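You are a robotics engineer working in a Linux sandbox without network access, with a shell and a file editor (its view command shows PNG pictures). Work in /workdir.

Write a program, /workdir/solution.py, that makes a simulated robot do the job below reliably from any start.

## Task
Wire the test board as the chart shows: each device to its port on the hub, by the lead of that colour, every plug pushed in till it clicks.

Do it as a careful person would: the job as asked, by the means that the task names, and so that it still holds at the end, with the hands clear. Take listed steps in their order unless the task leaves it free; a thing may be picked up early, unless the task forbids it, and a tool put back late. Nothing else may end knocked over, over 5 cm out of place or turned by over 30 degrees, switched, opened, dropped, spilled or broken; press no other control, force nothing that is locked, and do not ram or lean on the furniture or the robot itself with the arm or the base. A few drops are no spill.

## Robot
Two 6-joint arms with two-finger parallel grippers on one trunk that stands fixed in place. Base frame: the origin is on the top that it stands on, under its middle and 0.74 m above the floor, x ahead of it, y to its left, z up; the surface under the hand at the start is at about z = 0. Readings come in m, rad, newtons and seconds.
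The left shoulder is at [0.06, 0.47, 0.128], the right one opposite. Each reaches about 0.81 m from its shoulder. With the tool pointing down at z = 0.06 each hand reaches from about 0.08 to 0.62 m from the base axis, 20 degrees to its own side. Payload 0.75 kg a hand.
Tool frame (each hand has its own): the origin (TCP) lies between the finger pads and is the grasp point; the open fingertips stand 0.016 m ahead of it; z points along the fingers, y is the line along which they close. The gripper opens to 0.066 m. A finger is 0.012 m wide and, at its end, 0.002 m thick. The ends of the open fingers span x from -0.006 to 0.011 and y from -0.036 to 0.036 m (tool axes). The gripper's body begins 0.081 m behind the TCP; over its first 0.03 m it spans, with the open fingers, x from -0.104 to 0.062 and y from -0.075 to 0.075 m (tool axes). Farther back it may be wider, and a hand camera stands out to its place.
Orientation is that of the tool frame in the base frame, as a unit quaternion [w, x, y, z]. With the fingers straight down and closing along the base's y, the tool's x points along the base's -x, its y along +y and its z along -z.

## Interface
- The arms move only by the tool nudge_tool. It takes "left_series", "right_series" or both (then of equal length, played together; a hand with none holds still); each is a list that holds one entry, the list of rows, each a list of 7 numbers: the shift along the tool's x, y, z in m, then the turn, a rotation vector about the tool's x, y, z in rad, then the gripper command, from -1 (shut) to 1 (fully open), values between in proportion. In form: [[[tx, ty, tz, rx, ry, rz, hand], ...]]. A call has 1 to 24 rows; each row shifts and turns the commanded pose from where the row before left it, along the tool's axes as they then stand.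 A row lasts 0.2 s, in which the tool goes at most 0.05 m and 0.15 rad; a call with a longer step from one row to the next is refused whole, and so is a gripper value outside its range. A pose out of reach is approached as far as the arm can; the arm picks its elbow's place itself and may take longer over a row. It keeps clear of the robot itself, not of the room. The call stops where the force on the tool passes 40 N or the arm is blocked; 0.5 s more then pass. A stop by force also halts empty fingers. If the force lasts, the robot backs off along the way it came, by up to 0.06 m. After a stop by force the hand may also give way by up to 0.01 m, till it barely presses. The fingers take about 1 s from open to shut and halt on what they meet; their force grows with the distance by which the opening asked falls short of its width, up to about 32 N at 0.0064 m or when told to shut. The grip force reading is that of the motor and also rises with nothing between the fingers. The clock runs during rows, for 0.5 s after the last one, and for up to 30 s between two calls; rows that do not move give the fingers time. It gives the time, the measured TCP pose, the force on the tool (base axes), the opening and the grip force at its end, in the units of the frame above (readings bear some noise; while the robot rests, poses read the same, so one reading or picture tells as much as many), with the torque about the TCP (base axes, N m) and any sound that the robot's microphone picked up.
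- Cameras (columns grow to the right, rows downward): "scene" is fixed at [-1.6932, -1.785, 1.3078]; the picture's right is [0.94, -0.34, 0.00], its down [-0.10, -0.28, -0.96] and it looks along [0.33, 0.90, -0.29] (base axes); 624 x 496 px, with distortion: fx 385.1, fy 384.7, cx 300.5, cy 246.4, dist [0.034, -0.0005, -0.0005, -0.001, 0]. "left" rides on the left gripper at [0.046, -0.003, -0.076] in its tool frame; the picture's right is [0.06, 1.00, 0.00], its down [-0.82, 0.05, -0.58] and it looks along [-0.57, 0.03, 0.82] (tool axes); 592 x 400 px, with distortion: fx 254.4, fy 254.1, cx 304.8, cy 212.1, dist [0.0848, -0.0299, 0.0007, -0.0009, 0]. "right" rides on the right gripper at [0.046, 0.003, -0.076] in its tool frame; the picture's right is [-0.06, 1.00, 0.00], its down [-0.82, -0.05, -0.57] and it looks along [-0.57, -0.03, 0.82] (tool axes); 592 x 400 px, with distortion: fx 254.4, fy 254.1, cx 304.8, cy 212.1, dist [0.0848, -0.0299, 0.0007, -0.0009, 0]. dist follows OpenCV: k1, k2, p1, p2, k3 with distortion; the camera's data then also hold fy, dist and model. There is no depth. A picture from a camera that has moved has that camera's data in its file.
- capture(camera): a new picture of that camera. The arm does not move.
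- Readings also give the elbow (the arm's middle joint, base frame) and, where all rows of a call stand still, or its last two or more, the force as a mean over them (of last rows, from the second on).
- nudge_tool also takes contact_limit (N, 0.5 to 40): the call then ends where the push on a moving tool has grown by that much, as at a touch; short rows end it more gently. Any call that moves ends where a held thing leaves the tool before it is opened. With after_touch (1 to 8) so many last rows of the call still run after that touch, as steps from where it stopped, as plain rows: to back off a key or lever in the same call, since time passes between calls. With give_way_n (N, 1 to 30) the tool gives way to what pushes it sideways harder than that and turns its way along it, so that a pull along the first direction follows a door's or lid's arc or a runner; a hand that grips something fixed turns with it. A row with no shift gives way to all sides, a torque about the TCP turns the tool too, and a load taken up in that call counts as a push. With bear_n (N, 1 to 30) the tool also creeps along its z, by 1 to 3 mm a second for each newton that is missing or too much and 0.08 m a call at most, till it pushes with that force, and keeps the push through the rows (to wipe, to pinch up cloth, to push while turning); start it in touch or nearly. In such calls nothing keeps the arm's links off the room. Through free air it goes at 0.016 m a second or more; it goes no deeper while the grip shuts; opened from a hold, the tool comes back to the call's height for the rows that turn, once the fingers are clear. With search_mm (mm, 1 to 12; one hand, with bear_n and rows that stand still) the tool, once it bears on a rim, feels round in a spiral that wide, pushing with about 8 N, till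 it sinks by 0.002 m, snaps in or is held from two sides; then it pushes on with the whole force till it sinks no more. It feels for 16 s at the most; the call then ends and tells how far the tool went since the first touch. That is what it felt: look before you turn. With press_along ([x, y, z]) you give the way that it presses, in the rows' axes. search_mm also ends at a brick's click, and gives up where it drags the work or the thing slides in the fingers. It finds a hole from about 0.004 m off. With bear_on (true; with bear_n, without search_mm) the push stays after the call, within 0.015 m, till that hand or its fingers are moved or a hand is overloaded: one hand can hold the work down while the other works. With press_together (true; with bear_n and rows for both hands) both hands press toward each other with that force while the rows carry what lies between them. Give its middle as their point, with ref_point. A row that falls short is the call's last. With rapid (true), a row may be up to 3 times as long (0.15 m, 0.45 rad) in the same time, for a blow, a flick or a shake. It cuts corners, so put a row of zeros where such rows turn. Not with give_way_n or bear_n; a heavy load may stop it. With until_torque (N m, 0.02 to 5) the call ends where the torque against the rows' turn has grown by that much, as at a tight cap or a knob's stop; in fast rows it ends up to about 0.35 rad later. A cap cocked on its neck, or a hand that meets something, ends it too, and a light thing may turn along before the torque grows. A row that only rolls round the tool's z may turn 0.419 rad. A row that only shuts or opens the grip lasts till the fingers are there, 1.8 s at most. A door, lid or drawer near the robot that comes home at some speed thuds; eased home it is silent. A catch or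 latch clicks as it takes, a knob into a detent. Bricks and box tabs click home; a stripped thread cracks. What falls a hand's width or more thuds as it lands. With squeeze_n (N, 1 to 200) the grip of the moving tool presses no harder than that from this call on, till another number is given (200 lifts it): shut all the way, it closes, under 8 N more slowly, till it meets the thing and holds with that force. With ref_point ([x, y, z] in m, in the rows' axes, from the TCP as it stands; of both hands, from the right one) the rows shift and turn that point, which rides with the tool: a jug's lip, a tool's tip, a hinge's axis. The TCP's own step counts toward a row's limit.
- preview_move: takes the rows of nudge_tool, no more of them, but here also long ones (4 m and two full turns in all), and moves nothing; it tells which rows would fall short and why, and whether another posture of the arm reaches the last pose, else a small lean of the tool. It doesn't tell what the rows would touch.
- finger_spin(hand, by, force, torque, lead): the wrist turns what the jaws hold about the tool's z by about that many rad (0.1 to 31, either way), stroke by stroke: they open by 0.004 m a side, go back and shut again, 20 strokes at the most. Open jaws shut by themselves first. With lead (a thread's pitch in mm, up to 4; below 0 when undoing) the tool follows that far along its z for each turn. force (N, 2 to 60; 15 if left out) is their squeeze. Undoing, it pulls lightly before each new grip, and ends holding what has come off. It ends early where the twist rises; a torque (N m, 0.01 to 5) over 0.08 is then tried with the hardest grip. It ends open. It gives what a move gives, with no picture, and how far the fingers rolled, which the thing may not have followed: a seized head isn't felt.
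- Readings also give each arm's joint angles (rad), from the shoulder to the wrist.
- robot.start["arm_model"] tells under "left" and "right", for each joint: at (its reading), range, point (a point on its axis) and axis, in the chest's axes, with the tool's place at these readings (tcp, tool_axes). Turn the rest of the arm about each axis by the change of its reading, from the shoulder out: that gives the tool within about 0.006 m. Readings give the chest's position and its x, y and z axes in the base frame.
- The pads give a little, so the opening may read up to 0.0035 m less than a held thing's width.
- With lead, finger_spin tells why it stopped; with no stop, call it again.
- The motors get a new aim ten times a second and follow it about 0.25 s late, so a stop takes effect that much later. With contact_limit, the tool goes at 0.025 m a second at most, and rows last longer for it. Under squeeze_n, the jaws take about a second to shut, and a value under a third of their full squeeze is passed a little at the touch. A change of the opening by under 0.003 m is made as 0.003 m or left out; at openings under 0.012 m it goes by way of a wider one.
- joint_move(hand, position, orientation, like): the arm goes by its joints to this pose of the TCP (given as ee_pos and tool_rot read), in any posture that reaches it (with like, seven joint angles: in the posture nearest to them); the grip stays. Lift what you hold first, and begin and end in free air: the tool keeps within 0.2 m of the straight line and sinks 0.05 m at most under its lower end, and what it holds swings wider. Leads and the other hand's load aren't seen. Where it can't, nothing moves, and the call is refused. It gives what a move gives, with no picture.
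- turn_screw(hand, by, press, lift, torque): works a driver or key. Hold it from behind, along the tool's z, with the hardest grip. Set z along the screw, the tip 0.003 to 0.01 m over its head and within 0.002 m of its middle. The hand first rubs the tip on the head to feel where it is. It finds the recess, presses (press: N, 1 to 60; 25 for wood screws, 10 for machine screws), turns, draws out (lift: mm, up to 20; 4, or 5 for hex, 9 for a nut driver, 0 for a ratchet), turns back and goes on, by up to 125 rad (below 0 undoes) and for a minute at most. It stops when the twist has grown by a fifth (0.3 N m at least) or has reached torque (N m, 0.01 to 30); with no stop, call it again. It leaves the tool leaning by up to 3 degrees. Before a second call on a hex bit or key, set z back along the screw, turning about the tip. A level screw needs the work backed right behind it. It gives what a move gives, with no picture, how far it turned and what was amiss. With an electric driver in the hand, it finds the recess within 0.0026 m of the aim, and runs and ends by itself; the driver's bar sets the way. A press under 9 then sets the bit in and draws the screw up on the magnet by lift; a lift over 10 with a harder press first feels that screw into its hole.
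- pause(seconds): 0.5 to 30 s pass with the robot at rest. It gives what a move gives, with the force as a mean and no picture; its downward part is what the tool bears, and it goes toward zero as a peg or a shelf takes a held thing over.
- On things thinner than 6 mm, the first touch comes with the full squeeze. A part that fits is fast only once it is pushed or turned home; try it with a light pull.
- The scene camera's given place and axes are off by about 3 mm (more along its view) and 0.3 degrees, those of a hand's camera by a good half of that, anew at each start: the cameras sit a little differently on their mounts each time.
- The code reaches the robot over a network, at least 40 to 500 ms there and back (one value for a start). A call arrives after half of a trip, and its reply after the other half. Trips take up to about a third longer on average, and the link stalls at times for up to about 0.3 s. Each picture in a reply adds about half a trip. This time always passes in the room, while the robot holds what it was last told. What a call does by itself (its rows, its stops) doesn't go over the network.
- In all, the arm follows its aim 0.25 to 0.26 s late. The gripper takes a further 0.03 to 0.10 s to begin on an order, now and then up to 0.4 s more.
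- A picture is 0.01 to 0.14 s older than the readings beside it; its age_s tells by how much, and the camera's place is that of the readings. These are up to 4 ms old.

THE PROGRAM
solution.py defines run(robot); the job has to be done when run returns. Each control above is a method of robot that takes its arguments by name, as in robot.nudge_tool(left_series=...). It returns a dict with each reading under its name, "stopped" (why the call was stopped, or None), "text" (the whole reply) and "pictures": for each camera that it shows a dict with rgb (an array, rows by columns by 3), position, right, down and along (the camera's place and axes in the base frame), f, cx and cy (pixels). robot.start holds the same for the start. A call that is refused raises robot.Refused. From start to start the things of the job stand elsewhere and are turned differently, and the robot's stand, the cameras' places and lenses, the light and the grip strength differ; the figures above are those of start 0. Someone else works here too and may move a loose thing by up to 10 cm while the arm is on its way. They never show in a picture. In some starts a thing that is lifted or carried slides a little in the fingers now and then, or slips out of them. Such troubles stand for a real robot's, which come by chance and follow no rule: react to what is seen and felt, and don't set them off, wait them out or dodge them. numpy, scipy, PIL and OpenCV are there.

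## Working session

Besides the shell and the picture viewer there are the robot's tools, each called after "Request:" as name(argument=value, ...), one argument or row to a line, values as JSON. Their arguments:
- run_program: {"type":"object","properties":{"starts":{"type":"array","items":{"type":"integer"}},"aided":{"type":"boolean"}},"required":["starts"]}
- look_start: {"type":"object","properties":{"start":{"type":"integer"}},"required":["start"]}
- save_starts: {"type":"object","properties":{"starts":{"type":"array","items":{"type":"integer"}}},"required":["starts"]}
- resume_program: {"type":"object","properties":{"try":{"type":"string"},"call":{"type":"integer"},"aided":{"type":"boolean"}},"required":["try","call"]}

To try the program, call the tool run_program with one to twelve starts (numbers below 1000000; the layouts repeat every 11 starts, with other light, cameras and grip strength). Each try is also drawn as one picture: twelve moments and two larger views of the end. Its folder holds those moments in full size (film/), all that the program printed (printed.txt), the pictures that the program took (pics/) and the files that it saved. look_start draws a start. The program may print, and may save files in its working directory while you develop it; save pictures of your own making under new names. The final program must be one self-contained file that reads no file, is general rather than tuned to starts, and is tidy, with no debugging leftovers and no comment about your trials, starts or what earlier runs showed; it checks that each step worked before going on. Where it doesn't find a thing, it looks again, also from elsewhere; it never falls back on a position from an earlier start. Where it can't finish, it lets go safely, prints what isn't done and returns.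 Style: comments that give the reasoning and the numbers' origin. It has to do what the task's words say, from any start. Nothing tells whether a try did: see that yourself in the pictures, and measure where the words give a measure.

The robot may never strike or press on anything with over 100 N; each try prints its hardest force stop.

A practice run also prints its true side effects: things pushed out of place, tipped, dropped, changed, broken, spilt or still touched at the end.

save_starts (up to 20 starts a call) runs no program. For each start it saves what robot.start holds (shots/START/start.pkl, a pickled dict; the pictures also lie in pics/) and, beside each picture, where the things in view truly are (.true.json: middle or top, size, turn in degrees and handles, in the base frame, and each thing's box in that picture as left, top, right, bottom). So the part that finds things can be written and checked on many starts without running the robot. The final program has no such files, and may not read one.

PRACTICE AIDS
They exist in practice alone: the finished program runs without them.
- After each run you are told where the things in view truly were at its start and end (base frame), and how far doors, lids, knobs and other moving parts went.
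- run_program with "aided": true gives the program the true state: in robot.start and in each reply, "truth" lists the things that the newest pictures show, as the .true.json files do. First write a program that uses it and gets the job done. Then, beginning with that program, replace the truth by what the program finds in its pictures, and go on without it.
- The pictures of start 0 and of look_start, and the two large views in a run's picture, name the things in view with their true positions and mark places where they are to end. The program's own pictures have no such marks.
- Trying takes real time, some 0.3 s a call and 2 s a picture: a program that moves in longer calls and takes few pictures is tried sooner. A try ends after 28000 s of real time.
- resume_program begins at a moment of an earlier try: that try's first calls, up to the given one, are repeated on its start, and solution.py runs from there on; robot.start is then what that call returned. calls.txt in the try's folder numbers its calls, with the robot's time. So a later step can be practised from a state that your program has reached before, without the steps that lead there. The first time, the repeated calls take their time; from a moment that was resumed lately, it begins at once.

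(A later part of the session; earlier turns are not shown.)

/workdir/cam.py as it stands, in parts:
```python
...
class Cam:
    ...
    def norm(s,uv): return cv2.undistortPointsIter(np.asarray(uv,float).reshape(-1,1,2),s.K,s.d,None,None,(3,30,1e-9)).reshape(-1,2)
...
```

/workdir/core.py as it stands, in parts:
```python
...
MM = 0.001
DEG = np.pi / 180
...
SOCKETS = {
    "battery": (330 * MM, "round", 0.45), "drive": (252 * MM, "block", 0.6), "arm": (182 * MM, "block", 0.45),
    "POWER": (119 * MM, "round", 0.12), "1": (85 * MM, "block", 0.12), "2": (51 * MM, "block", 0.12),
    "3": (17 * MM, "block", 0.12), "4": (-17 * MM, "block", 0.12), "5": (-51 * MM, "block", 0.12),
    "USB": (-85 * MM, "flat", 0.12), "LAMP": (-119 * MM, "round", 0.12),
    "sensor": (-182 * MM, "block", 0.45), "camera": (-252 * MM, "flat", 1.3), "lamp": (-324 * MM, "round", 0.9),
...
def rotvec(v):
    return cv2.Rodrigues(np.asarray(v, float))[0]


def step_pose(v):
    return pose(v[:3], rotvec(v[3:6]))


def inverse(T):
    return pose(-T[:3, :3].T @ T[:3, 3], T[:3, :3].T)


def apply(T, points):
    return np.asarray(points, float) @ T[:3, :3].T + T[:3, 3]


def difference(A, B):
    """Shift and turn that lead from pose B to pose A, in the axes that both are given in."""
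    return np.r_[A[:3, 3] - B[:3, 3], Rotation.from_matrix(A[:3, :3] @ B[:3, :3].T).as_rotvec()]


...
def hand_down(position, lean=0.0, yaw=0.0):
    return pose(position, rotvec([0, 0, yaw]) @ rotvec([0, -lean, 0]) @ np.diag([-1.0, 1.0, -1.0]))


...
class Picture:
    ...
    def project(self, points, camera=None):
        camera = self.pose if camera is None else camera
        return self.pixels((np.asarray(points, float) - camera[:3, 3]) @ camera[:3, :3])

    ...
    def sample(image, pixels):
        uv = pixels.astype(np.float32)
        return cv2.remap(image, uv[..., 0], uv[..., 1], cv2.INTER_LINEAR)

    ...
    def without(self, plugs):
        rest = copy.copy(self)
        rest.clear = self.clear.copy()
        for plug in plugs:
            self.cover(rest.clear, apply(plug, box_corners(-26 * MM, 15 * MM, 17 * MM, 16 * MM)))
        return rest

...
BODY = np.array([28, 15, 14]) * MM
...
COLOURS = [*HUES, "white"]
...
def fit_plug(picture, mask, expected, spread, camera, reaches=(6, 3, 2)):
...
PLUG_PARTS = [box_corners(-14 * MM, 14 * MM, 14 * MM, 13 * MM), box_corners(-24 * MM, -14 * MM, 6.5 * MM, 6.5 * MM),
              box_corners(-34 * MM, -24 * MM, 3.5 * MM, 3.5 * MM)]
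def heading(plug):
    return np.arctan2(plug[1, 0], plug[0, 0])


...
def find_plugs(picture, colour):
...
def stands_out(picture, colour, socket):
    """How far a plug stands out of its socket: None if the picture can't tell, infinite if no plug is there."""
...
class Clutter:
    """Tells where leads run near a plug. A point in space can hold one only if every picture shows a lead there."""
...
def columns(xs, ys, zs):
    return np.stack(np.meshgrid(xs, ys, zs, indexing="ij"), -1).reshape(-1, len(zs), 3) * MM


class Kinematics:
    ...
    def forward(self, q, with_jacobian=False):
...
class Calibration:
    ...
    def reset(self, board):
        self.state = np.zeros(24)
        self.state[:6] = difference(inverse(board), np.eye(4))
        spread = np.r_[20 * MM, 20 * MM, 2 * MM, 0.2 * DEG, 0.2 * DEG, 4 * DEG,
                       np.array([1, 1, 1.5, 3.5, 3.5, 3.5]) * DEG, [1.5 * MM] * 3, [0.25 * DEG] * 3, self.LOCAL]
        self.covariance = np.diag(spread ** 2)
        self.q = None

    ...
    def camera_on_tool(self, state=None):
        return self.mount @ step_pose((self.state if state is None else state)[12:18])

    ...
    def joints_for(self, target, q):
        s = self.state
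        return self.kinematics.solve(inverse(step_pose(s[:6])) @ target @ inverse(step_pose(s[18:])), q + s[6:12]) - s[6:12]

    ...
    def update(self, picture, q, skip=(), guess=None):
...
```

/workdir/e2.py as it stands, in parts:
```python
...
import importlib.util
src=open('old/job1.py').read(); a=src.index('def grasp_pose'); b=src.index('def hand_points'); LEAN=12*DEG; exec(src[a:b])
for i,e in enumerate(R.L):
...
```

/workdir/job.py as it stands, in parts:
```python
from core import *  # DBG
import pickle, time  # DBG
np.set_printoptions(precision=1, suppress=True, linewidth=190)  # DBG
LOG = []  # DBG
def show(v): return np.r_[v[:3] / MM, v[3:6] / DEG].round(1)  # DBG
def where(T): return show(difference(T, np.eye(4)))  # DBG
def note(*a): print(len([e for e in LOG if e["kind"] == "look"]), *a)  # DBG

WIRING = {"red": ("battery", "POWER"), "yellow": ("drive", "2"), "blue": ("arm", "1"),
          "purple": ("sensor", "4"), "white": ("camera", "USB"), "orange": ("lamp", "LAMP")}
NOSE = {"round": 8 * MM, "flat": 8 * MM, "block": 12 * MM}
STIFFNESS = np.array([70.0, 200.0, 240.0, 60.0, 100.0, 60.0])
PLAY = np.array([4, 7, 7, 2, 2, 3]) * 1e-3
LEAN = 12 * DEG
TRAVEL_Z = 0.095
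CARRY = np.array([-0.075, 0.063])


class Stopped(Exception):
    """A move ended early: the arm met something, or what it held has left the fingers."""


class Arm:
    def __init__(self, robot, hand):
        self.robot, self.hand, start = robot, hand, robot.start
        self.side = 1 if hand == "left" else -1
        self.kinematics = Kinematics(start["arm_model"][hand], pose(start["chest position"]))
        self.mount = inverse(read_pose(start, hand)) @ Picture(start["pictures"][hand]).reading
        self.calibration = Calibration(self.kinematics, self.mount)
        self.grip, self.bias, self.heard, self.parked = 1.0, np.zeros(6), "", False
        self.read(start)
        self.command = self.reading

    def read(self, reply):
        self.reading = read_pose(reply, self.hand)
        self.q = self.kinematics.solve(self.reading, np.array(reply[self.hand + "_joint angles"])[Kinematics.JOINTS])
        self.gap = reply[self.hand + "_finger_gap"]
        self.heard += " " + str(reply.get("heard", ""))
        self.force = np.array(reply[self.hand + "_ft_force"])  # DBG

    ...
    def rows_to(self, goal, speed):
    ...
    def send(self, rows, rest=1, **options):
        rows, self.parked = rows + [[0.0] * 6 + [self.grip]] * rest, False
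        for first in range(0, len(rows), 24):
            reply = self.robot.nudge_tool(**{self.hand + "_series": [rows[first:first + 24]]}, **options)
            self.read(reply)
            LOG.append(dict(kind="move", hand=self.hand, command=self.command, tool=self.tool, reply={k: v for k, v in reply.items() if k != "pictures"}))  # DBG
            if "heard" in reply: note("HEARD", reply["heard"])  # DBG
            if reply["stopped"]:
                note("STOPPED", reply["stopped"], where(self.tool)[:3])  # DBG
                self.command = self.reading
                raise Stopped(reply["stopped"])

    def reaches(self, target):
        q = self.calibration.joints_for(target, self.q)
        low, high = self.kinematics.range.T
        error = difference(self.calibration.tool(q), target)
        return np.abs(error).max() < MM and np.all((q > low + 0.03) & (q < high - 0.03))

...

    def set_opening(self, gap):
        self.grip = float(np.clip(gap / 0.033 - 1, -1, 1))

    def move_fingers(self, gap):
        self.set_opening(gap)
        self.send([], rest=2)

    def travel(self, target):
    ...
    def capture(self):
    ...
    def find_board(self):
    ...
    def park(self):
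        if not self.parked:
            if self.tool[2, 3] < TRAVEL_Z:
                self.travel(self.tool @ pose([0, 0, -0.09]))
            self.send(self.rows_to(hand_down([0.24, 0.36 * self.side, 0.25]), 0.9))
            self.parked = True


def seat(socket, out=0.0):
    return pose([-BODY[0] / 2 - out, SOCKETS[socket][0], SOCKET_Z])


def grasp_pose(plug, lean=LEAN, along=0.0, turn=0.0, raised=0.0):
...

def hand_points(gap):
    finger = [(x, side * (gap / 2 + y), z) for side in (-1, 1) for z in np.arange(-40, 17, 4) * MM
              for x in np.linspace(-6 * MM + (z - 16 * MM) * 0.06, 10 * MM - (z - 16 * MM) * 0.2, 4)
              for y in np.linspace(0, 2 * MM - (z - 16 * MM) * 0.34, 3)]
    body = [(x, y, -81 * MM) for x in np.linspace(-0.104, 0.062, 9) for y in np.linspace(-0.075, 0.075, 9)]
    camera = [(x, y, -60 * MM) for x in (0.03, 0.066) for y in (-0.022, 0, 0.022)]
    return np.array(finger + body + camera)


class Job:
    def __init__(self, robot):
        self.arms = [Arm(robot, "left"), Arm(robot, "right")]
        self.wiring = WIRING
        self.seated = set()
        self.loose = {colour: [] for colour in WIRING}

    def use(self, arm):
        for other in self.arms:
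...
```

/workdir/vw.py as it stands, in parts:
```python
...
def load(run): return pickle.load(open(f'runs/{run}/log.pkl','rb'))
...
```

```bash
cd /workdir && python - <<'E'
s=open('old/job1.py').read()
arm=s[s.index("class Stopped"):s.index("def seat(")]
def rep(t,a,b):
    assert a in t,a
    return t.replace(a,b)
arm=rep(arm,"""            reply = self.robot.nudge_tool(**{self.hand + "_series": [rows[first:first + 24]]}, **options)
            self.read(reply)
""","""            try:
                reply = self.robot.nudge_tool(**{self.hand + "_series": [rows[first:first + 24]]}, **options)
            except self.robot.Refused as refusal:
                self.command = self.reading
                raise Stopped(str(refusal))
            self.read(reply)
""")
arm=rep(arm,"""                self.command = self.reading
                raise Stopped(reply["stopped"])""","""                self.command, self.bias = self.reading, np.zeros(6)
                raise Stopped(reply["stopped"])""")
a=arm.index("    def go("); b=arm.index("    def set_opening")
arm=arm[:a]+'''    def give(self, target):
        """Joint angles by which the arm gives way for each newton that a held plug is pushed into the board with."""
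        q = self.calibration.joints_for(target, self.q) + self.calibration.state[6:12]
        tool, J = self.kinematics.forward(q, True)
        force = tool[:3, :3] @ target[0, :3]
        angles = J.T @ np.r_[force, np.cross(tool[:3, 2] * 13 * MM, force)] / STIFFNESS
        return angles, tool[:3, :3].T @ J[:3] @ angles

    def go(self, *targets, speed=0.9, extra=0.0, learn=False):
        rows, before, q = [], self.q, self.q
        for target in targets:
            goal = self.calibration.joints_for(target, q)
            aim = goal + self.bias + extra + PLAY * np.clip((goal - q) / 0.003, -1, 1)
            rows, q = rows + self.rows_to(self.kinematics.forward(aim), speed), goal
        self.send(rows)
        self.short, self.stuck = np.clip(q - self.q, -0.012, 0.012), np.abs(self.q - before) < 0.001
        if learn:
            self.bias += 0.5 * self.short * ~self.stuck
        error = difference(self.tool, targets[-1])
        if np.abs(error[:3]).max() > 0.01: note("   off", show(error), self.force, "at", where(targets[-1])[:3])  # DBG
        return error

    def settle(self, target, tolerance, tries, axes=(0, 1, 2)):
        urge = np.zeros(6)
        for n in range(tries):
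            error = self.go(target, speed=0.3, extra=urge, learn=True)
            if np.linalg.norm(error[list(axes)]) < tolerance and np.linalg.norm(error[:3]) < 3 * MM:
                break
            urge = (urge + 0.6 * self.short) * self.stuck
        note("   settled", n, show(error), self.force)  # DBG
        return error

    def bear(self, force, along):
        self.send([], rest=12, bear_n=force, press_along=(along / np.linalg.norm(along)).tolist())
        note(LOG[-1]["reply"]["text"].split("chest axes")[-1].replace("\\n", " | ")[60:])  # DBG
        self.command, self.bias = self.reading, np.zeros(6)

'''+arm[b:]
head='''from core import *  # DBG

WIRING = {"red": ("battery", "POWER"), "yellow": ("drive", "2"), "blue": ("arm", "1"),
          "purple": ("sensor", "4"), "white": ("camera", "USB"), "orange": ("lamp", "LAMP")}
NOSE = {"round": 8 * MM, "flat": 8 * MM, "block": 12 * MM}
STIFFNESS = np.array([70.0, 200.0, 240.0, 60.0, 100.0, 60.0])
PLAY = np.array([4, 7, 7, 2, 2, 3]) * 1e-3
LONGEST_LAG = 0.064
TRAVEL_Z = 0.11
CARRY_Z = 0.075
CLEAR_X = -0.075
HOVER = 0.068
DITHER = np.array([(0, 0, 0), (0, 0, 0), (0, 0, 0), (0, 0, 1.2), (0, 1.2, 0), (0, -1.2, 0), (0, 0, -1.2)]) * MM


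'''
rest='''def grasp_pose(plug, lean, along, turn=0.0, raised=0.0):
    point = apply(plug, [along, 0, 0])
    tip_z = max(point[2] - 4.5 * MM, 2.5 * MM) + raised
    hand = hand_down([0, 0, 0], lean, heading(plug) + turn)
    lowest = min(apply(hand, [(-6 * MM, 0, 16 * MM), (9 * MM, 0, 16 * MM)])[:, 2])
    pads = apply(hand, [1.5 * MM, 0, 11 * MM])
    return pose([point[0] - pads[0], point[1] - pads[1], tip_z - lowest]) @ hand


'''+s[s.index("def hand_points"):s.index("class Job")]+'''def finger_columns(gap):
    half = gap / 2 / MM + 2
    return columns(np.arange(-8, 13, 2.5), np.linspace(-half, half, 15), np.arange(16, -56, -4))


def holds_plug(gap):
    return 0.012 < gap < 0.0155


class Grasp:
    """A way to take a plug: the hand's lean, the place along the plug, the turn against it and the opening."""

    def __init__(self, lean, along, turn, gap):
        self.lean, self.along, self.turn, self.gap = lean * DEG, along * MM, turn * DEG, gap * MM
        self.for_plugging = turn == 0 and lean > 0 and along > -10
        self.cost = abs(lean - 12) / 25 + abs(along + 1) / 20 + 0.3 * (gap < 28)
        if not self.for_plugging:
            self.cost += 2 + 2 * abs(np.sin(self.turn)) + 0.5 * (abs(turn) > 90)

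    def pose(self, plug, raised=0.0):
        return grasp_pose(plug, self.lean, self.along, self.turn, raised * (self.along > -10 * MM))


GRASPS = [Grasp(lean, along, 0, gap) for lean in (-20, -8, 4, 12, 20, 28) for along in (2, -1, -5, -9, -19, -32, -45) for gap in (21, 28)]
GRASPS += [Grasp(lean, along, turn, 28 if turn == 180 else 38)
           for lean in (-20, -8, 12, 28) for along in (0, -9, -19, -32) for turn in (25, -25, 180, 155, -155)]


class Job:
    def __init__(self, robot):
        self.arms = [Arm(robot, "left"), Arm(robot, "right")]
        self.wiring = WIRING
        self.seated, self.proud, self.pushed = set(), {}, set()
        self.loose = {colour: [] for colour in COLOURS}
        self.misses = dict.fromkeys(SOCKETS, 0)

    def use(self, arm):
        for other in self.arms:
            if other is not arm:
                other.park()
        return arm

    def arms_for(self, y):
        """Both arms, the one whose shoulder is nearer to this place on the board first."""
        on_base = apply(inverse(step_pose(self.arms[0].calibration.state[:6])), [0, y, 0])
        return self.arms[::1 if on_base[1] > 0 else -1]

    def open_sockets(self, colour):
        return [socket for socket in self.wiring[colour] if socket not in self.seated]

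    def look(self, arm, held=None, tag=""):
        picture = arm.capture()
        before = picture.pose  # DBG
        rest = picture.without([seat(socket) for socket in self.seated] + ([] if held is None else [arm.tool @ held]))
        used = arm.calibration.update(rest, arm.q, self.seated)
        picture.pose = rest.pose
        LOG[-1].update(tag=tag, pose=picture.pose, tool=arm.tool, seated=set(self.seated), used=used, held=held)  # DBG
        if np.abs(difference(picture.pose, before)[:3]).max() > MM or tag == "front": note("   look", tag, used, show(difference(picture.pose, before)))  # DBG
        return picture

    def note_plugs(self, picture, colours):
        picture = picture.without([seat(socket) for socket in self.seated])
        in_view = lambda plug: picture.sample(picture.clear, picture.project(apply(plug, 1.5 * PLUG_PARTS[0][None]))).min() > 0.99
        for colour in filter(self.open_sockets, colours):
            found = find_plugs(picture, colour)
            apart = lambda plug: all(np.linalg.norm(plug[:3, 3] - new[:3, 3]) > 0.02 for new, _ in found)
            kept = [plug for plug in self.loose[colour] if apart(plug) and not in_view(plug)]
            self.loose[colour] = ([plug for plug, _ in sorted(found, key=lambda f: -f[1])] + kept)[:len(self.open_sockets(colour))]
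            if found: note("   seen", colour, *[f"{where(p)[[0, 1, 2, 3, 5]]} {s:.2f}" for p, s in found])  # DBG

    def view(self, arm, x, y, height, tag="view"):
        for lean in np.array([5, -10, -25, -38]) * DEG:
            eye = np.array([x - height * np.tan(lean + 11 * DEG), y, height])
            hand = hand_down([0, 0, 0], lean)
            target = pose(eye - apply(hand, arm.mount[:3, 3])) @ hand
            on_base = arm.kinematics.forward(arm.calibration.joints_for(target, arm.q))
            if on_base[0, 3] > 0.15 and target[0, 3] < 0.03 and arm.reaches(target):
                self.use(arm).set_opening(0.066)
                arm.travel(target)
                picture = self.look(arm, tag=tag)
                self.note_plugs(picture, self.wiring)
                return picture
        return None

    def survey(self, arm, colours):
        for x, y in ((-0.07, 0.1), (-0.07, 0.33), (-0.19, 0.33), (-0.19, 0.1), (-0.31, 0.1), (-0.31, 0.3), (-0.12, 0.48)):
            if any(len(self.loose[colour]) < len(self.open_sockets(colour)) for colour in colours):
                self.view(arm, x, y * arm.side, 0.25)

    def choose(self, colour):
        """The plug of this lead to go next, and its socket."""
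        sockets = sorted(self.open_sockets(colour), key=lambda s: SOCKETS[s][0])
        plugs = sorted(self.loose[colour], key=lambda p: p[1, 3])
        if not plugs:
            raise Stopped("no loose plug found")
        if len(plugs) == 1:
            return plugs[0], min(sockets, key=lambda s: abs(SOCKETS[s][0] - plugs[0][1, 3]))
        spreads = np.array([plugs[0][1, 3] - SOCKETS[sockets[0]][0], SOCKETS[sockets[1]][0] - plugs[1][1, 3]])
        first = int(np.argmin(spreads) if spreads.min() > -0.02 else np.argmax(spreads))
        return plugs[first], sockets[first]

    def locate(self, colour):
        """The next plug, its socket and a new picture from right above that plug."""
        for _ in range(4):
            for arm in self.arms_for(SOCKETS[self.wiring[colour][0]][0]):
                self.survey(arm, [colour])
            before, socket = self.choose(colour)
            arms = self.arms_for(SOCKETS[socket][0] if abs(before[1, 3] - SOCKETS[socket][0]) < 0.1 else before[1, 3])
            picture = next(filter(None, (self.view(arm, min(before[0, 3], -0.04), before[1, 3], 0.22) for arm in arms)), None)
            if picture and len(self.loose[colour]) == len(self.open_sockets(colour)):
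                plug, socket = self.choose(colour)
                if np.linalg.norm(plug[:3, 3] - before[:3, 3]) < 0.02:
                    return plug, socket, [picture]
        return *self.choose(colour), []

    def clearance(self, target, gap, plug):
        boxes = [((0, -0.39, 0), (0.1, 0.39, 0.066)), ((0.005, 0.15, 0), (0.1, 0.29, 0.122)), ((0.005, -0.36, 0), (0.1, -0.15, 0.122))]
        middles = [seat(s)[:3, 3] for s in self.seated if np.linalg.norm(seat(s)[:3, 3] - plug[:3, 3]) > 0.015]
        boxes += [(middle - [0.024, 0.0075, 0.007], middle + [0.014, 0.0075, 0.007]) for middle in middles]
        points = np.concatenate([apply(target, hand_points(gap) - [0, 0, back]) for back in (0, 0.015, 0.03, 0.05)])
        return min(np.linalg.norm(np.maximum(np.maximum(low - points, points - high), 0), axis=1).min() for low, high in boxes)

    def plan_grasp(self, arm, plug, clutter, grasps):
        rated = [(clutter.share(apply(grasp.pose(plug), finger_columns(grasp.gap))), grasp) for grasp in grasps]
        for share, grasp in sorted(rated, key=lambda r: 25 * r[0] + r[1].cost):
            target = grasp.pose(plug)
            if self.clearance(target, grasp.gap, plug) > 3 * MM and arm.reaches(target) and arm.reaches(target @ pose([0, 0, -HOVER])):
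                note("plan" if grasp.for_plugging else "plan rescue", arm.hand, np.r_[grasp.lean / DEG, grasp.along / MM, grasp.turn / DEG, grasp.gap / MM], "clutter", round(share, 2), "plain", round(rated[[g.cost for g in grasps].index(0)][0], 2))  # DBG
                return grasp, share
        return None, 0.0

    def find_again(self, picture, colour, plug):
        """The plug's pose in a close picture, where it was expected or near there."""
        lying = plug[2, 3] < 9 * MM and plug[2, 2] > np.cos(4 * DEG)
        spread = np.r_[3 * MM, 3 * MM, 0.5 * MM, DEG, DEG, 5 * DEG] if lying else np.r_[3 * MM, 3 * MM, 2 * MM, 8 * DEG, 6 * DEG, 5 * DEG]
        near, share = fit_plug(picture, picture.mask(colour), plug, spread, picture.pose)
        note("   again", show(difference(near, plug)), round(share, 2))  # DBG
        if share > 0.55:
            return near
        self.note_plugs(picture, [colour])
        raise Stopped("the plug is no longer where it was")

    def pick(self, arm, colour, plug, pictures, grasps):
        """Grips the plug. Gives its pose in the hand, whether the grip is fit for plugging in, and the leads around."""
        grasp, _ = self.plan_grasp(arm, plug, Clutter(colour, plug, pictures), grasps)
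        if grasp is None:
            raise Stopped("no way to grip the plug")
        arm.set_opening(grasp.gap)
        arm.travel(grasp.pose(plug) @ pose([0, 0, -HOVER]))
        picture = self.look(arm, tag="hover")
        plug = self.find_again(picture, colour, plug)
        clutter = Clutter(colour, plug, pictures + [picture])
        first, (grasp, share) = grasp, self.plan_grasp(arm, plug, clutter, grasps)
        if grasp is None:
            raise Stopped("no way to grip the plug")
        target = grasp.pose(plug, 3 * MM * (share > 0.02))
        if grasp is not first:
            arm.set_opening(grasp.gap)
            arm.go(target @ pose([0, 0, -HOVER]), speed=0.6)
        arm.settle(target @ pose([0, 0, -0.016]), (grasp.gap - BODY[1]) / 3, 3, axes=(0, 1))
        if np.linalg.norm(arm.settle(target, 1.5 * MM, 3)[:3]) > 4 * MM:
            raise Stopped("the fingers did not get down beside the plug")
        arm.move_fingers(0)
        if 0.0155 < arm.gap and grasp.for_plugging:
            note("pinched", arm.gap)  # DBG
            arm.move_fingers(grasp.gap)
            arm.settle(grasp.pose(plug, 5 * MM), 1.5 * MM, 3)
            arm.move_fingers(0)
        held = inverse(arm.tool) @ plug
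        note("grip", arm.gap, where(held))  # DBG
        self.loose[colour] = [p for p in self.loose[colour] if np.linalg.norm(p[:3, 3] - plug[:3, 3]) > 0.02]
        if arm.gap < 1.5 * MM:
            raise Stopped("the fingers closed on nothing")
        if not (grasp.for_plugging and holds_plug(arm.gap)):
            return held, False, clutter
        axis = held[:3, 0] * [1, 0, 1] / np.linalg.norm(held[::2, 0])
        return pose(held[:3, 3] * [1, 0, 1], np.c_[axis, [0, 1, 0], np.cross(axis, [0, 1, 0])]), True, clutter

    def way_up(self, plug, clutter):
        """Poses that draw a lying plug back from under any lead and then lift it."""
        above = lambda back: clutter.share(apply(plug, columns(np.arange(-8, 29, 2.5) - back, np.arange(-8, 9, 2), np.arange(8, 70, 4))))
        back = min((0, 15, 30, 45, 60), key=lambda back: above(back) + back / 1000)
        note("   back", back, [round(above(b), 2) for b in (0, 15, 30, 45, 60)])  # DBG
        x, y, z = apply(plug, [-back * MM, 0, 0])
        path = [(x, y, z + 3 * MM)] if back else []
        path += [(CLEAR_X, y, z + 5 * MM)] if x > CLEAR_X else []
        return [pose(place, plug[:3, :3]) for place in path + [(min(x, CLEAR_X), y, CARRY_Z)]]

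    def put_down(self, arm, colour, socket, held, clutter, path):
        """Lays the held plug on a free spot in front of its socket."""
        plug = path[-1]
        turned = rotvec([0, 0, np.clip(-heading(plug), -90 * DEG, 90 * DEG)]) @ plug[:3, :3]
        ends = [seat(s)[:3, 3] for s in self.wiring[colour] if s in self.seated] + [p[:3, 3] for p in self.loose[colour]]
        others = [p[:3, 3] for plugs in self.loose.values() for p in plugs]

        def cost(place):
            crowd = clutter.share(place + columns(np.arange(-18, 29, 3), np.arange(-20, 21, 3), np.arange(-6, 60, 4)))
            stretch = sum(max(np.linalg.norm(place - end) - 0.2, 0) for end in ends)
            near = sum(np.linalg.norm(place - other) < 0.045 for other in others)
            return 10 * crowd + 30 * stretch + near + 4 * np.linalg.norm((place - plug[:3, 3])[:2]) + 2 * abs(place[1] - SOCKETS[socket][0])

        places = [np.array([x, plug[1, 3] + y, BODY[2] / 2]) for x in np.arange(-0.09, -0.22, -0.02) for y in np.arange(-0.2, 0.21, 0.02)]
        places.sort(key=cost)
        place = next((p for p in places if arm.reaches(pose(p, turned) @ inverse(held))), None)
        if place is None:
            raise Stopped("no place to lay the plug down")
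        above = pose([*place[:2], CARRY_Z], turned)
        lowest = min(apply(above @ inverse(held), hand_points(arm.gap))[:, 2].min(), apply(above, PLUG_PARTS[0])[:, 2].min())
        note("put down", place / MM, round(cost(place), 2))  # DBG
        arm.go(*[p @ inverse(held) for p in path + [above, pose([0, 0, 0.012 - lowest]) @ above]], speed=0.6, learn=True)
        arm.go(pose([0, 0, 1.5 * MM - lowest]) @ above @ inverse(held), speed=0.3)
        self.loose[colour].append(pose(place, rotvec([0, 0, heading(above)])))
        arm.move_fingers(0.028)

    def fit_held(self, arm, picture, colour, held):
        picture.clear = np.ones_like(picture.clear)
        mask, camera = picture.mask(colour), arm.calibration.camera_on_tool()
        near, share = fit_plug(picture, mask, held, np.r_[0.5 * MM, MM, 0.4 * MM, DEG, 0.6 * DEG, DEG], camera)
        far, far_share = fit_plug(picture, mask, held, np.r_[5 * MM, MM, 4 * MM, DEG, 10 * DEG, DEG], camera, (16, 10, 6, 3, 2))
        slid = np.linalg.norm(difference(far, held) * [1, 0, 1, 0, 0.03, 0]) > 2.5 * MM and far_share > share + 0.08
        note("   held", show(difference(near, held)), round(share, 2), show(difference(far, held)), round(far_share, 2), "SLID" * int(slid))  # DBG
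        return (far, far_share) if slid else (near, share)

    def enter(self, arm, socket, held, aim):
        """Brings the nose into the mouth of the socket."""
        nose, grip = NOSE[SOCKETS[socket][1]], inverse(held)
        for _ in range(3):
            arm.go(aim @ seat(socket, nose + 8 * MM) @ grip, speed=0.3, learn=True)
            arm.settle(aim @ seat(socket, nose + 2 * MM) @ grip, 0.8 * MM, 4, axes=(1, 2))
            error = arm.go(aim @ seat(socket, nose - 2 * MM) @ grip, speed=0.1)
            if np.abs(error[1:3]).max() < 1.5 * MM:
                break
            note("   again from", show(error))  # DBG
            arm.go(aim @ seat(socket, nose + 13 * MM) @ grip, speed=0.3)

    def press_home(self, arm, socket, held, aim):
        """Pushes harder and harder till the click is heard."""
        nose, grip, steer, arm.heard = NOSE[SOCKETS[socket][1]], inverse(held), np.zeros(3), ""
        angles, shift = arm.give(seat(socket) @ grip)
        most = LONGEST_LAG / np.linalg.norm(shift)
        try:
            for step, push in enumerate((7, 12, 17, 21, 24, 26, 27)):
                off = difference(arm.tool @ held, seat(socket))
                note("   push", push, show(off), arm.force, round(most))  # DBG
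                if "snap" in arm.heard or (step >= 3 and -off[0] > nose - 1.5 * MM):
                    break
                steer = np.clip(steer - 0.7 * (off[:3] - aim[:3, 3]) * [0, 1, 1], -3 * MM, 3 * MM)
                arm.go(pose(steer) @ aim @ seat(socket, -off[0] - 1.5 * MM) @ grip, speed=0.12, extra=angles * min(push, most))
                if push > most and "snap" not in arm.heard and (arm.tool @ held)[0, 3] > seat(socket, 6 * MM)[0, 3]:
                    arm.bear(28, shift)
                    note("   bore", show(difference(arm.tool @ held, seat(socket))), arm.force)  # DBG
                    break
            arm.go(arm.tool, speed=0.25)
            note("   eased", show(difference(arm.tool @ held, seat(socket))), arm.force)  # DBG
        except Stopped:
            pass
        return "snap" in arm.heard

    def release(self, arm):
        arm.move_fingers(0.034)
        arm.go(arm.tool @ pose([0.004, 0, -HOVER]), speed=0.6)

    def plug_in(self, arm, colour, socket, held, clutter):
        front = seat(socket, NOSE[SOCKETS[socket][1]] + 0.018)
        over = pose([front[0, 3], front[1, 3], CARRY_Z])
        arm.go(*[p @ inverse(held) for p in self.way_up(arm.tool @ held, clutter) + [over, front]], speed=0.6)
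        for _ in range(2):
            held, share = self.fit_held(arm, self.look(arm, held, tag="front"), colour, held)
            if share < 0.4 or not holds_plug(arm.gap):
                break
            aim = pose(DITHER[self.misses[socket] % len(DITHER)])
            self.enter(arm, socket, held, aim)
            if self.press_home(arm, socket, held, aim):
                self.seated.add(socket)
                self.pushed.discard(socket)
                return self.release(arm)
            self.misses[socket] += 1
            self.look(arm, held, tag="failed")  # DBG
            arm.go(front @ inverse(held), speed=0.3)
        self.put_down(arm, colour, socket, held, clutter, [over])

    def connect_one(self, colour):
        plug, socket, pictures = self.locate(colour)
        note("=====", colour, socket, where(plug), time.strftime("%X"))  # DBG
        arms = self.arms_for(SOCKETS[socket][0])
        arm = next((a for a in arms if self.plan_grasp(a, plug, Clutter(colour, plug, []), GRASPS)[0]), arms[0])
        held, fit, clutter = self.pick(self.use(arm), colour, plug, pictures, GRASPS)
        if fit and arm is arms[0]:
            self.plug_in(arm, colour, socket, held, clutter)
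        else:
            self.put_down(arm, colour, socket, held, clutter, self.way_up(arm.tool @ held, clutter))

    def push_again(self, colour, socket):
        out, picture = self.proud.pop(socket)
        note("===== again", colour, socket, out / MM)  # DBG
        arm = self.use(self.arms_for(SOCKETS[socket][0])[0])
        held, fit, _ = self.pick(arm, colour, seat(socket, out), [picture], [g for g in GRASPS if g.for_plugging])
        if fit and not self.press_home(arm, socket, held, np.eye(4)):
            self.pushed.add(socket)
        self.release(arm)

    def inspect(self):
        """Looks at every plug that was put in. One that is gone counts as loose, one that stands out as proud."""
        colours = {socket: colour for colour, sockets in self.wiring.items() for socket in sockets}
        unchecked, self.proud = set(self.seated), {}
        for shift, height in ((0.03, 0.2), (-0.02, 0.22), (0.0, 0.19)):
            for socket in sorted(unchecked, key=lambda s: SOCKETS[s][0]):
                if socket in unchecked:
                    y = SOCKETS[socket][0] + shift
                    picture = self.view(self.arms_for(y)[0], -0.015, y, height, "inspect")
                    for near in [s for s in unchecked if picture and abs(SOCKETS[s][0] - y) < 0.055]:
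                        out = stands_out(picture, colours[near], near)
                        if out is not None:
                            unchecked.remove(near)
                            if out > NOSE[SOCKETS[near][1]]:
                                self.seated.remove(near)
                            elif out > (3 * MM if near in self.pushed else 1.8 * MM):
                                self.proud[near] = out, picture
        note("INSPECTED", {s: round(v[0] / MM, 1) for s, v in self.proud.items()}, "open", set(colours) - self.seated, "unchecked", unchecked)  # DBG

    def let_go(self):
        """Gets both hands empty and clear after a move that went wrong."""
        for arm in self.arms:
            try:
                tips = apply(arm.tool, [0, 0, 16 * MM])
                if arm.grip < -0.9 and arm.gap > 1.5 * MM and tips[2] > 0.012 and tips[0] < -0.024:
                    back = pose([min(CLEAR_X - tips[0], 0), 0, 0]) @ arm.tool
                    arm.go(back, pose([0, 0, 5 * MM - tips[2]]) @ back, speed=0.4)
            except Stopped:
                pass
            if arm.grip < -0.9:
                arm.move_fingers(0.028)

    def attempt(self, step, *arguments):
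        try:
            step(*arguments)
        except Stopped as reason:
            note("FAILED", arguments, reason)  # DBG
            self.let_go()

    def next_colour(self, colours):
        """The lead to wire next: leads already wired should loop over as few loose plugs as can be."""
        def covers(first, later):
            low, high = sorted(SOCKETS[socket][0] for socket in self.wiring[first])
            depth = 0.07 + np.sqrt(max(0.135 ** 2 - (high - low) ** 2 / 4, 0))
            inside = [min(p[1, 3] - low, high - p[1, 3], p[0, 3] + depth) for p in self.loose[later]]
            return np.sum(np.clip(np.array(inside) / 0.03 + 1, 0, 1))

        side = {colour: SOCKETS[self.wiring[colour][0]][0] > 0 for colour in colours}
        trouble = {pair: covers(*pair) for pair in itertools.permutations(colours, 2)}
        return min(itertools.permutations(colours), key=lambda order: sum(trouble[pair] for pair in itertools.combinations(order, 2))
                   + 0.01 * sum(side[a] != side[b] for a, b in zip(order, order[1:])))[0]

    def run(self):
        for arm in self.arms:
            if not self.use(arm).find_board():
                return
            arm.go(hand_down([-0.06, 0.04 * arm.side, 0.2], 58 * DEG))
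            self.look(arm, tag="chart")
            for x, y, z, lean, yaw in ((-0.1, 0.08, 0.08, 24, 15), (-0.09, 0.26, 0.1, 28, -15)):
                arm.go(hand_down([x, y * arm.side, z], lean * DEG, yaw * arm.side * DEG))
                self.look(arm, tag="calibrate")
            self.survey(arm, [c for c in self.wiring if SOCKETS[self.wiring[c][0]][0] * arm.side > 0])
        for _ in range(4):
            waiting = list(filter(self.open_sockets, self.wiring))
            while waiting:
                colour = self.next_colour(waiting)
                waiting.remove(colour)
                for _ in range(6):
                    if self.open_sockets(colour):
                        self.attempt(self.connect_one, colour)
            for colour, sockets in self.wiring.items():
                for socket in sockets:
                    if socket in self.proud:
                        self.attempt(self.push_again, colour, socket)
            self.attempt(self.inspect)
            if not self.proud and not any(map(self.open_sockets, self.wiring)):
                break
        for arm in self.arms:
            arm.park()


def run(robot):
    job = Job(robot)
    if TEST: TEST(job)  # DBG
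    try:
        job.run()
    finally:
        pickle.dump(dict(log=LOG, start=robot.start), open("log.pkl", "wb"))  # DBG
        print("not done:", [s for c in job.wiring for s in job.open_sockets(c)], list(job.proud))
TEST = None  # DBG
'''
open('job.py','w').write(head+arm+rest)
E
cat > solution.py <<'E'
import sys, io, contextlib; sys.path.insert(0,'/workdir')
import job
def only(j):
    full=dict(j.wiring); j.wiring={'purple':full['purple']}
    o=j.open_sockets
job.TEST=only
def run(robot):
    with open('notes.txt','w',buffering=1) as f, contextlib.redirect_stdout(f):
        job.run(robot)
    t=open('notes.txt').read().split('\n')
    print(t[-2], {k:sum(k in l for l in t) for k in ('=====','FAILED','STOPPED','rescue','SLID','pop','look front')})
E
python - <<'E'
import sys; sys.path.insert(0,'/workdir')
import pickle, job
from job import *
class R: pass
r=R(); r.start=pickle.load(open('/workdir/runs/011_start0/log.pkl','rb'))['start']
J=Job(r)
for a in J.arms: a.calibration.reset(pose([0.28,-0.12,0]))
for p in (pose([-.21,-.17,.007],rotvec([0,0,.3])),pose([-.21,-.23,.007],rotvec([0,0,.3])),pose([-.047,-.2,.007]),pose([-.068,.31,.007],rotvec([0,0,.9]))):
    t=time.time(); print([bool(J.plan_grasp(a,p,Clutter('red',p,[]),GRASPS)[0]) for a in J.arms],time.time()-t)
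E
```

```text
0 plan right [12. -1.  0. 28.] clutter 0.0 plain 0.0
[False, True] 8.591453313827515
0 plan right [12. -1.  0. 28.] clutter 0.0 plain 0.0
[False, True] 9.144089460372925
0 plan right [20. -1.  0. 28.] clutter 0.0 plain 0.0
[False, True] 3.986933708190918
0 plan left [28. -1.  0. 28.] clutter 0.0 plain 0.0
0 plan right [28. -1.  0. 28.] clutter 0.0 plain 0.0
[True, True] 0.4474196434020996
```

Request:
run_program(
  starts=[4,6,3,9],
  aided=true,
)

```text
start 4: the program ran to its end; ended at 132 s after 66 calls; force stops 0; side effects: none; picture: runs/012_start4/film.png
truly, at the start (base frame, m): red lead middle [0.355, 0.307, 0.003]; red plug middle [0.456, 0.321, 0.007], turned -100.0 degrees; red plug middle [0.445, 0.26, 0.007], turned -100.0 degrees; yellow lead middle [0.255, 0.152, 0.003]; yellow plug middle [0.356, 0.175, 0.007], turned -95.0 degrees; yellow plug middle [0.351, 0.113, 0.007], turned -95.0 degrees; blue lead middle [0.249, -0.014, 0.004]; blue plug middle [0.348, 0.014, 0.007], turned -92.0 degrees; blue plug middle [0.347, -0.048, 0.007], turned -92.0 degrees; purple lead middle [0.35, -0.038, 0.003]; purple plug middle [0.448, -0.005, 0.007], turned -89.0 degrees; purple plug middle [0.449, -0.067, 0.007], turned -89.0 degrees; white lead middle [0.263, -0.172, 0.003]; white plug middle [0.361, -0.198, 0.007], turned -123.0 degrees; white plug middle [0.328, -0.25, 0.007], turned -123.0 degrees; orange lead middle [0.281, -0.373, 0.003]
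truly, at the end (base frame, m): red lead middle [0.355, 0.307, 0.003]; red plug middle [0.456, 0.321, 0.007], turned -100.0 degrees; red plug middle [0.445, 0.26, 0.007], turned -100.0 degrees; yellow lead middle [0.255, 0.152, 0.003]; yellow plug middle [0.356, 0.175, 0.007], turned -95.0 degrees; yellow plug middle [0.351, 0.113, 0.007], turned -95.0 degrees; blue lead middle [0.268, -0.06, 0.003]; blue plug middle [0.35, 0.013, 0.007], turned -75.0 degrees; blue plug middle [0.375, -0.121, 0.008], turned -106.0 degrees; purple lead middle [0.394, -0.147, 0.02]; purple plug middle [0.483, -0.067, 0.04], turned -90.0 degrees; purple plug middle [0.483, -0.232, 0.04], turned -90.0 degrees; white lead middle [0.263, -0.172, 0.003]; white plug middle [0.361, -0.198, 0.007], turned -123.0 degrees; white plug middle [0.328, -0.25, 0.007], turned -123.0 degrees; orange lead middle [0.281, -0.373, 0.003]
not done: [] [] {'=====': 3, 'FAILED': 1, 'STOPPED': 0, 'rescue': 0, 'SLID': 0, 'pop': 0, 'look front': 2}

start 6: the program ran to its end; ended at 137 s after 76 calls; force stops 0; side effects: none; picture: runs/012_start6/film.png
truly, at the start (base frame, m): red lead middle [0.341, 0.274, 0.003]; red plug middle [0.428, 0.326, 0.007], turned -77.0 degrees; red plug middle [0.443, 0.266, 0.007], turned -77.0 degrees; yellow lead middle [0.338, 0.165, 0.003]; yellow plug middle [0.441, 0.179, 0.007], turned -100.0 degrees; yellow plug middle [0.43, 0.118, 0.007], turned -100.0 degrees; blue lead middle [0.333, -0.015, 0.003]; blue plug middle [0.411, 0.054, 0.007], turned -66.0 degrees; blue plug middle [0.436, -0.003, 0.007], turned -66.0 degrees; purple lead middle [0.268, -0.125, 0.003]; purple plug middle [0.367, -0.097, 0.007], turned -92.0 degrees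; purple plug middle [0.365, -0.159, 0.007], turned -92.0 degrees; white lead middle [0.332, -0.198, 0.003]; white plug middle [0.437, -0.202, 0.007], turned -117.0 degrees; white plug middle [0.409, -0.258, 0.007], turned -117.0 degrees; orange lead middle [0.311, -0.382, 0.003]
truly, at the end (base frame, m): red lead middle [0.341, 0.274, 0.003]; red plug middle [0.428, 0.326, 0.007], turned -77.0 degrees; red plug middle [0.443, 0.266, 0.007], turned -77.0 degrees; yellow lead middle [0.338, 0.165, 0.003]; yellow plug middle [0.441, 0.179, 0.007], turned -100.0 degrees; yellow plug middle [0.43, 0.118, 0.007], turned -100.0 degrees; blue lead middle [0.333, -0.015, 0.003]; blue plug middle [0.411, 0.054, 0.007], turned -66.0 degrees; blue plug middle [0.436, -0.003, 0.007], turned -66.0 degrees; purple lead middle [0.393, -0.149, 0.022]; purple plug middle [0.483, -0.232, 0.04], turned -90.0 degrees; white lead middle [0.331, -0.199, 0.003]; white plug middle [0.409, -0.258, 0.007], turned -117.0 degrees; orange lead middle [0.311, -0.382, 0.003]; orange plug middle [0.402, -0.336, 0.007], turned -81.0 degrees; orange plug middle [0.411, -0.398, 0.007], turned -81.0 degrees
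not done: [] [] {'=====': 2, 'FAILED': 0, 'STOPPED': 0, 'rescue': 0, 'SLID': 0, 'pop': 0, 'look front': 2}

start 3: the program ran to its end; ended at 216 s after 113 calls; force stops 0; side effects: none; picture: runs/012_start3/film.png
truly, at the start (base frame, m): red lead middle [0.042, 0.211, 0.003]; yellow lead middle [0.13, 0.079, 0.003]; yellow plug middle [0.219, 0.131, 0.007], turned -77.0 degrees; yellow plug middle [0.233, 0.071, 0.007], turned -77.0 degrees; blue lead middle [0.121, -0.021, 0.003]; blue plug middle [0.215, 0.02, 0.007], turned -83.0 degrees; blue plug middle [0.223, -0.041, 0.007], turned -83.0 degrees; purple lead middle [0.125, -0.117, 0.003]; purple plug middle [0.228, -0.123, 0.007], turned -111.0 degrees; white plug middle [0.231, -0.282, 0.007], turned -93.0 degrees; white plug middle [0.228, -0.344, 0.007], turned -93.0 degrees; orange lead middle [-0.026, -0.318, 0.003]; orange plug middle [0.072, -0.29, 0.007], turned -92.0 degrees; wiring chart middle [0.522, -0.162, 0.133], turned -89.0 degrees
truly, at the end (base frame, m): red lead middle [0.042, 0.211, 0.003]; yellow lead middle [0.13, 0.079, 0.003]; yellow plug middle [0.219, 0.131, 0.007], turned -77.0 degrees; yellow plug middle [0.233, 0.071, 0.007], turned -77.0 degrees; blue lead middle [0.121, -0.021, 0.003]; blue plug middle [0.215, 0.02, 0.007], turned -83.0 degrees; blue plug middle [0.223, -0.041, 0.007], turned -83.0 degrees; purple lead middle [0.193, -0.199, 0.025]; purple plug middle [0.283, -0.117, 0.04], turned -90.0 degrees; purple plug middle [0.283, -0.282, 0.041], turned -90.0 degrees; white lead middle [0.137, -0.307, 0.003]; white plug middle [0.231, -0.282, 0.007], turned -93.0 degrees; white plug middle [0.228, -0.344, 0.007], turned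 -93.0 degrees; orange lead middle [-0.026, -0.318, 0.003]; orange plug middle [0.072, -0.29, 0.007], turned -92.0 degrees; wiring chart middle [0.522, -0.162, 0.133], turned -89.0 degrees
not done: [] [] {'=====': 3, 'FAILED': 0, 'STOPPED': 2, 'rescue': 0, 'SLID': 0, 'pop': 0, 'look front': 4}

start 9: the program ran to its end; ended at 962 s after 626 calls; force stops 0; side effects: none; picture: runs/012_start9/film.png
truly, at the start (base frame, m): red lead middle [0.283, 0.356, 0.003]; red plug middle [0.376, 0.397, 0.007], turned -84.0 degrees; red plug middle [0.382, 0.335, 0.007], turned -84.0 degrees; yellow lead middle [0.226, 0.167, 0.003]; yellow plug middle [0.327, 0.19, 0.007], turned -95.0 degrees; yellow plug middle [0.321, 0.128, 0.007], turned -95.0 degrees; blue lead middle [0.297, 0.151, 0.004]; blue plug middle [0.401, 0.165, 0.007], turned -101.0 degrees; blue plug middle [0.389, 0.104, 0.007], turned -101.0 degrees; purple lead middle [0.234, -0.038, 0.003]; purple plug middle [0.337, -0.03, 0.007], turned -103.0 degrees; purple plug middle [0.324, -0.09, 0.007], turned -103.0 degrees; white lead middle [0.252, -0.212, 0.003]; white plug middle [0.339, -0.16, 0.007], turned -77.0 degrees; white plug middle [0.353, -0.22, 0.007], turned -77.0 degrees; orange lead middle [0.304, -0.396, 0.003]
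truly, at the end (base frame, m): red lead middle [0.283, 0.356, 0.003]; red plug middle [0.376, 0.397, 0.007], turned -84.0 degrees; red plug middle [0.382, 0.335, 0.007], turned -84.0 degrees; yellow lead middle [0.226, 0.167, 0.003]; blue lead middle [0.297, 0.151, 0.004]; blue plug middle [0.401, 0.165, 0.007], turned -101.0 degrees; blue plug middle [0.389, 0.104, 0.007], turned -101.0 degrees; purple lead middle [0.343, -0.1, 0.025]; white lead middle [0.252, -0.212, 0.003]; white plug middle [0.339, -0.16, 0.007], turned -77.0 degrees; orange lead middle [0.304, -0.396, 0.003]; orange plug middle [0.381, -0.33, 0.007], turned -67.0 degrees; orange plug middle [0.405, -0.388, 0.007], turned -67.0 degrees
not done: ['4'] [] {'=====': 2, 'FAILED': 18, 'STOPPED': 1, 'rescue': 0, 'SLID': 0, 'pop': 0, 'look front': 2}
```

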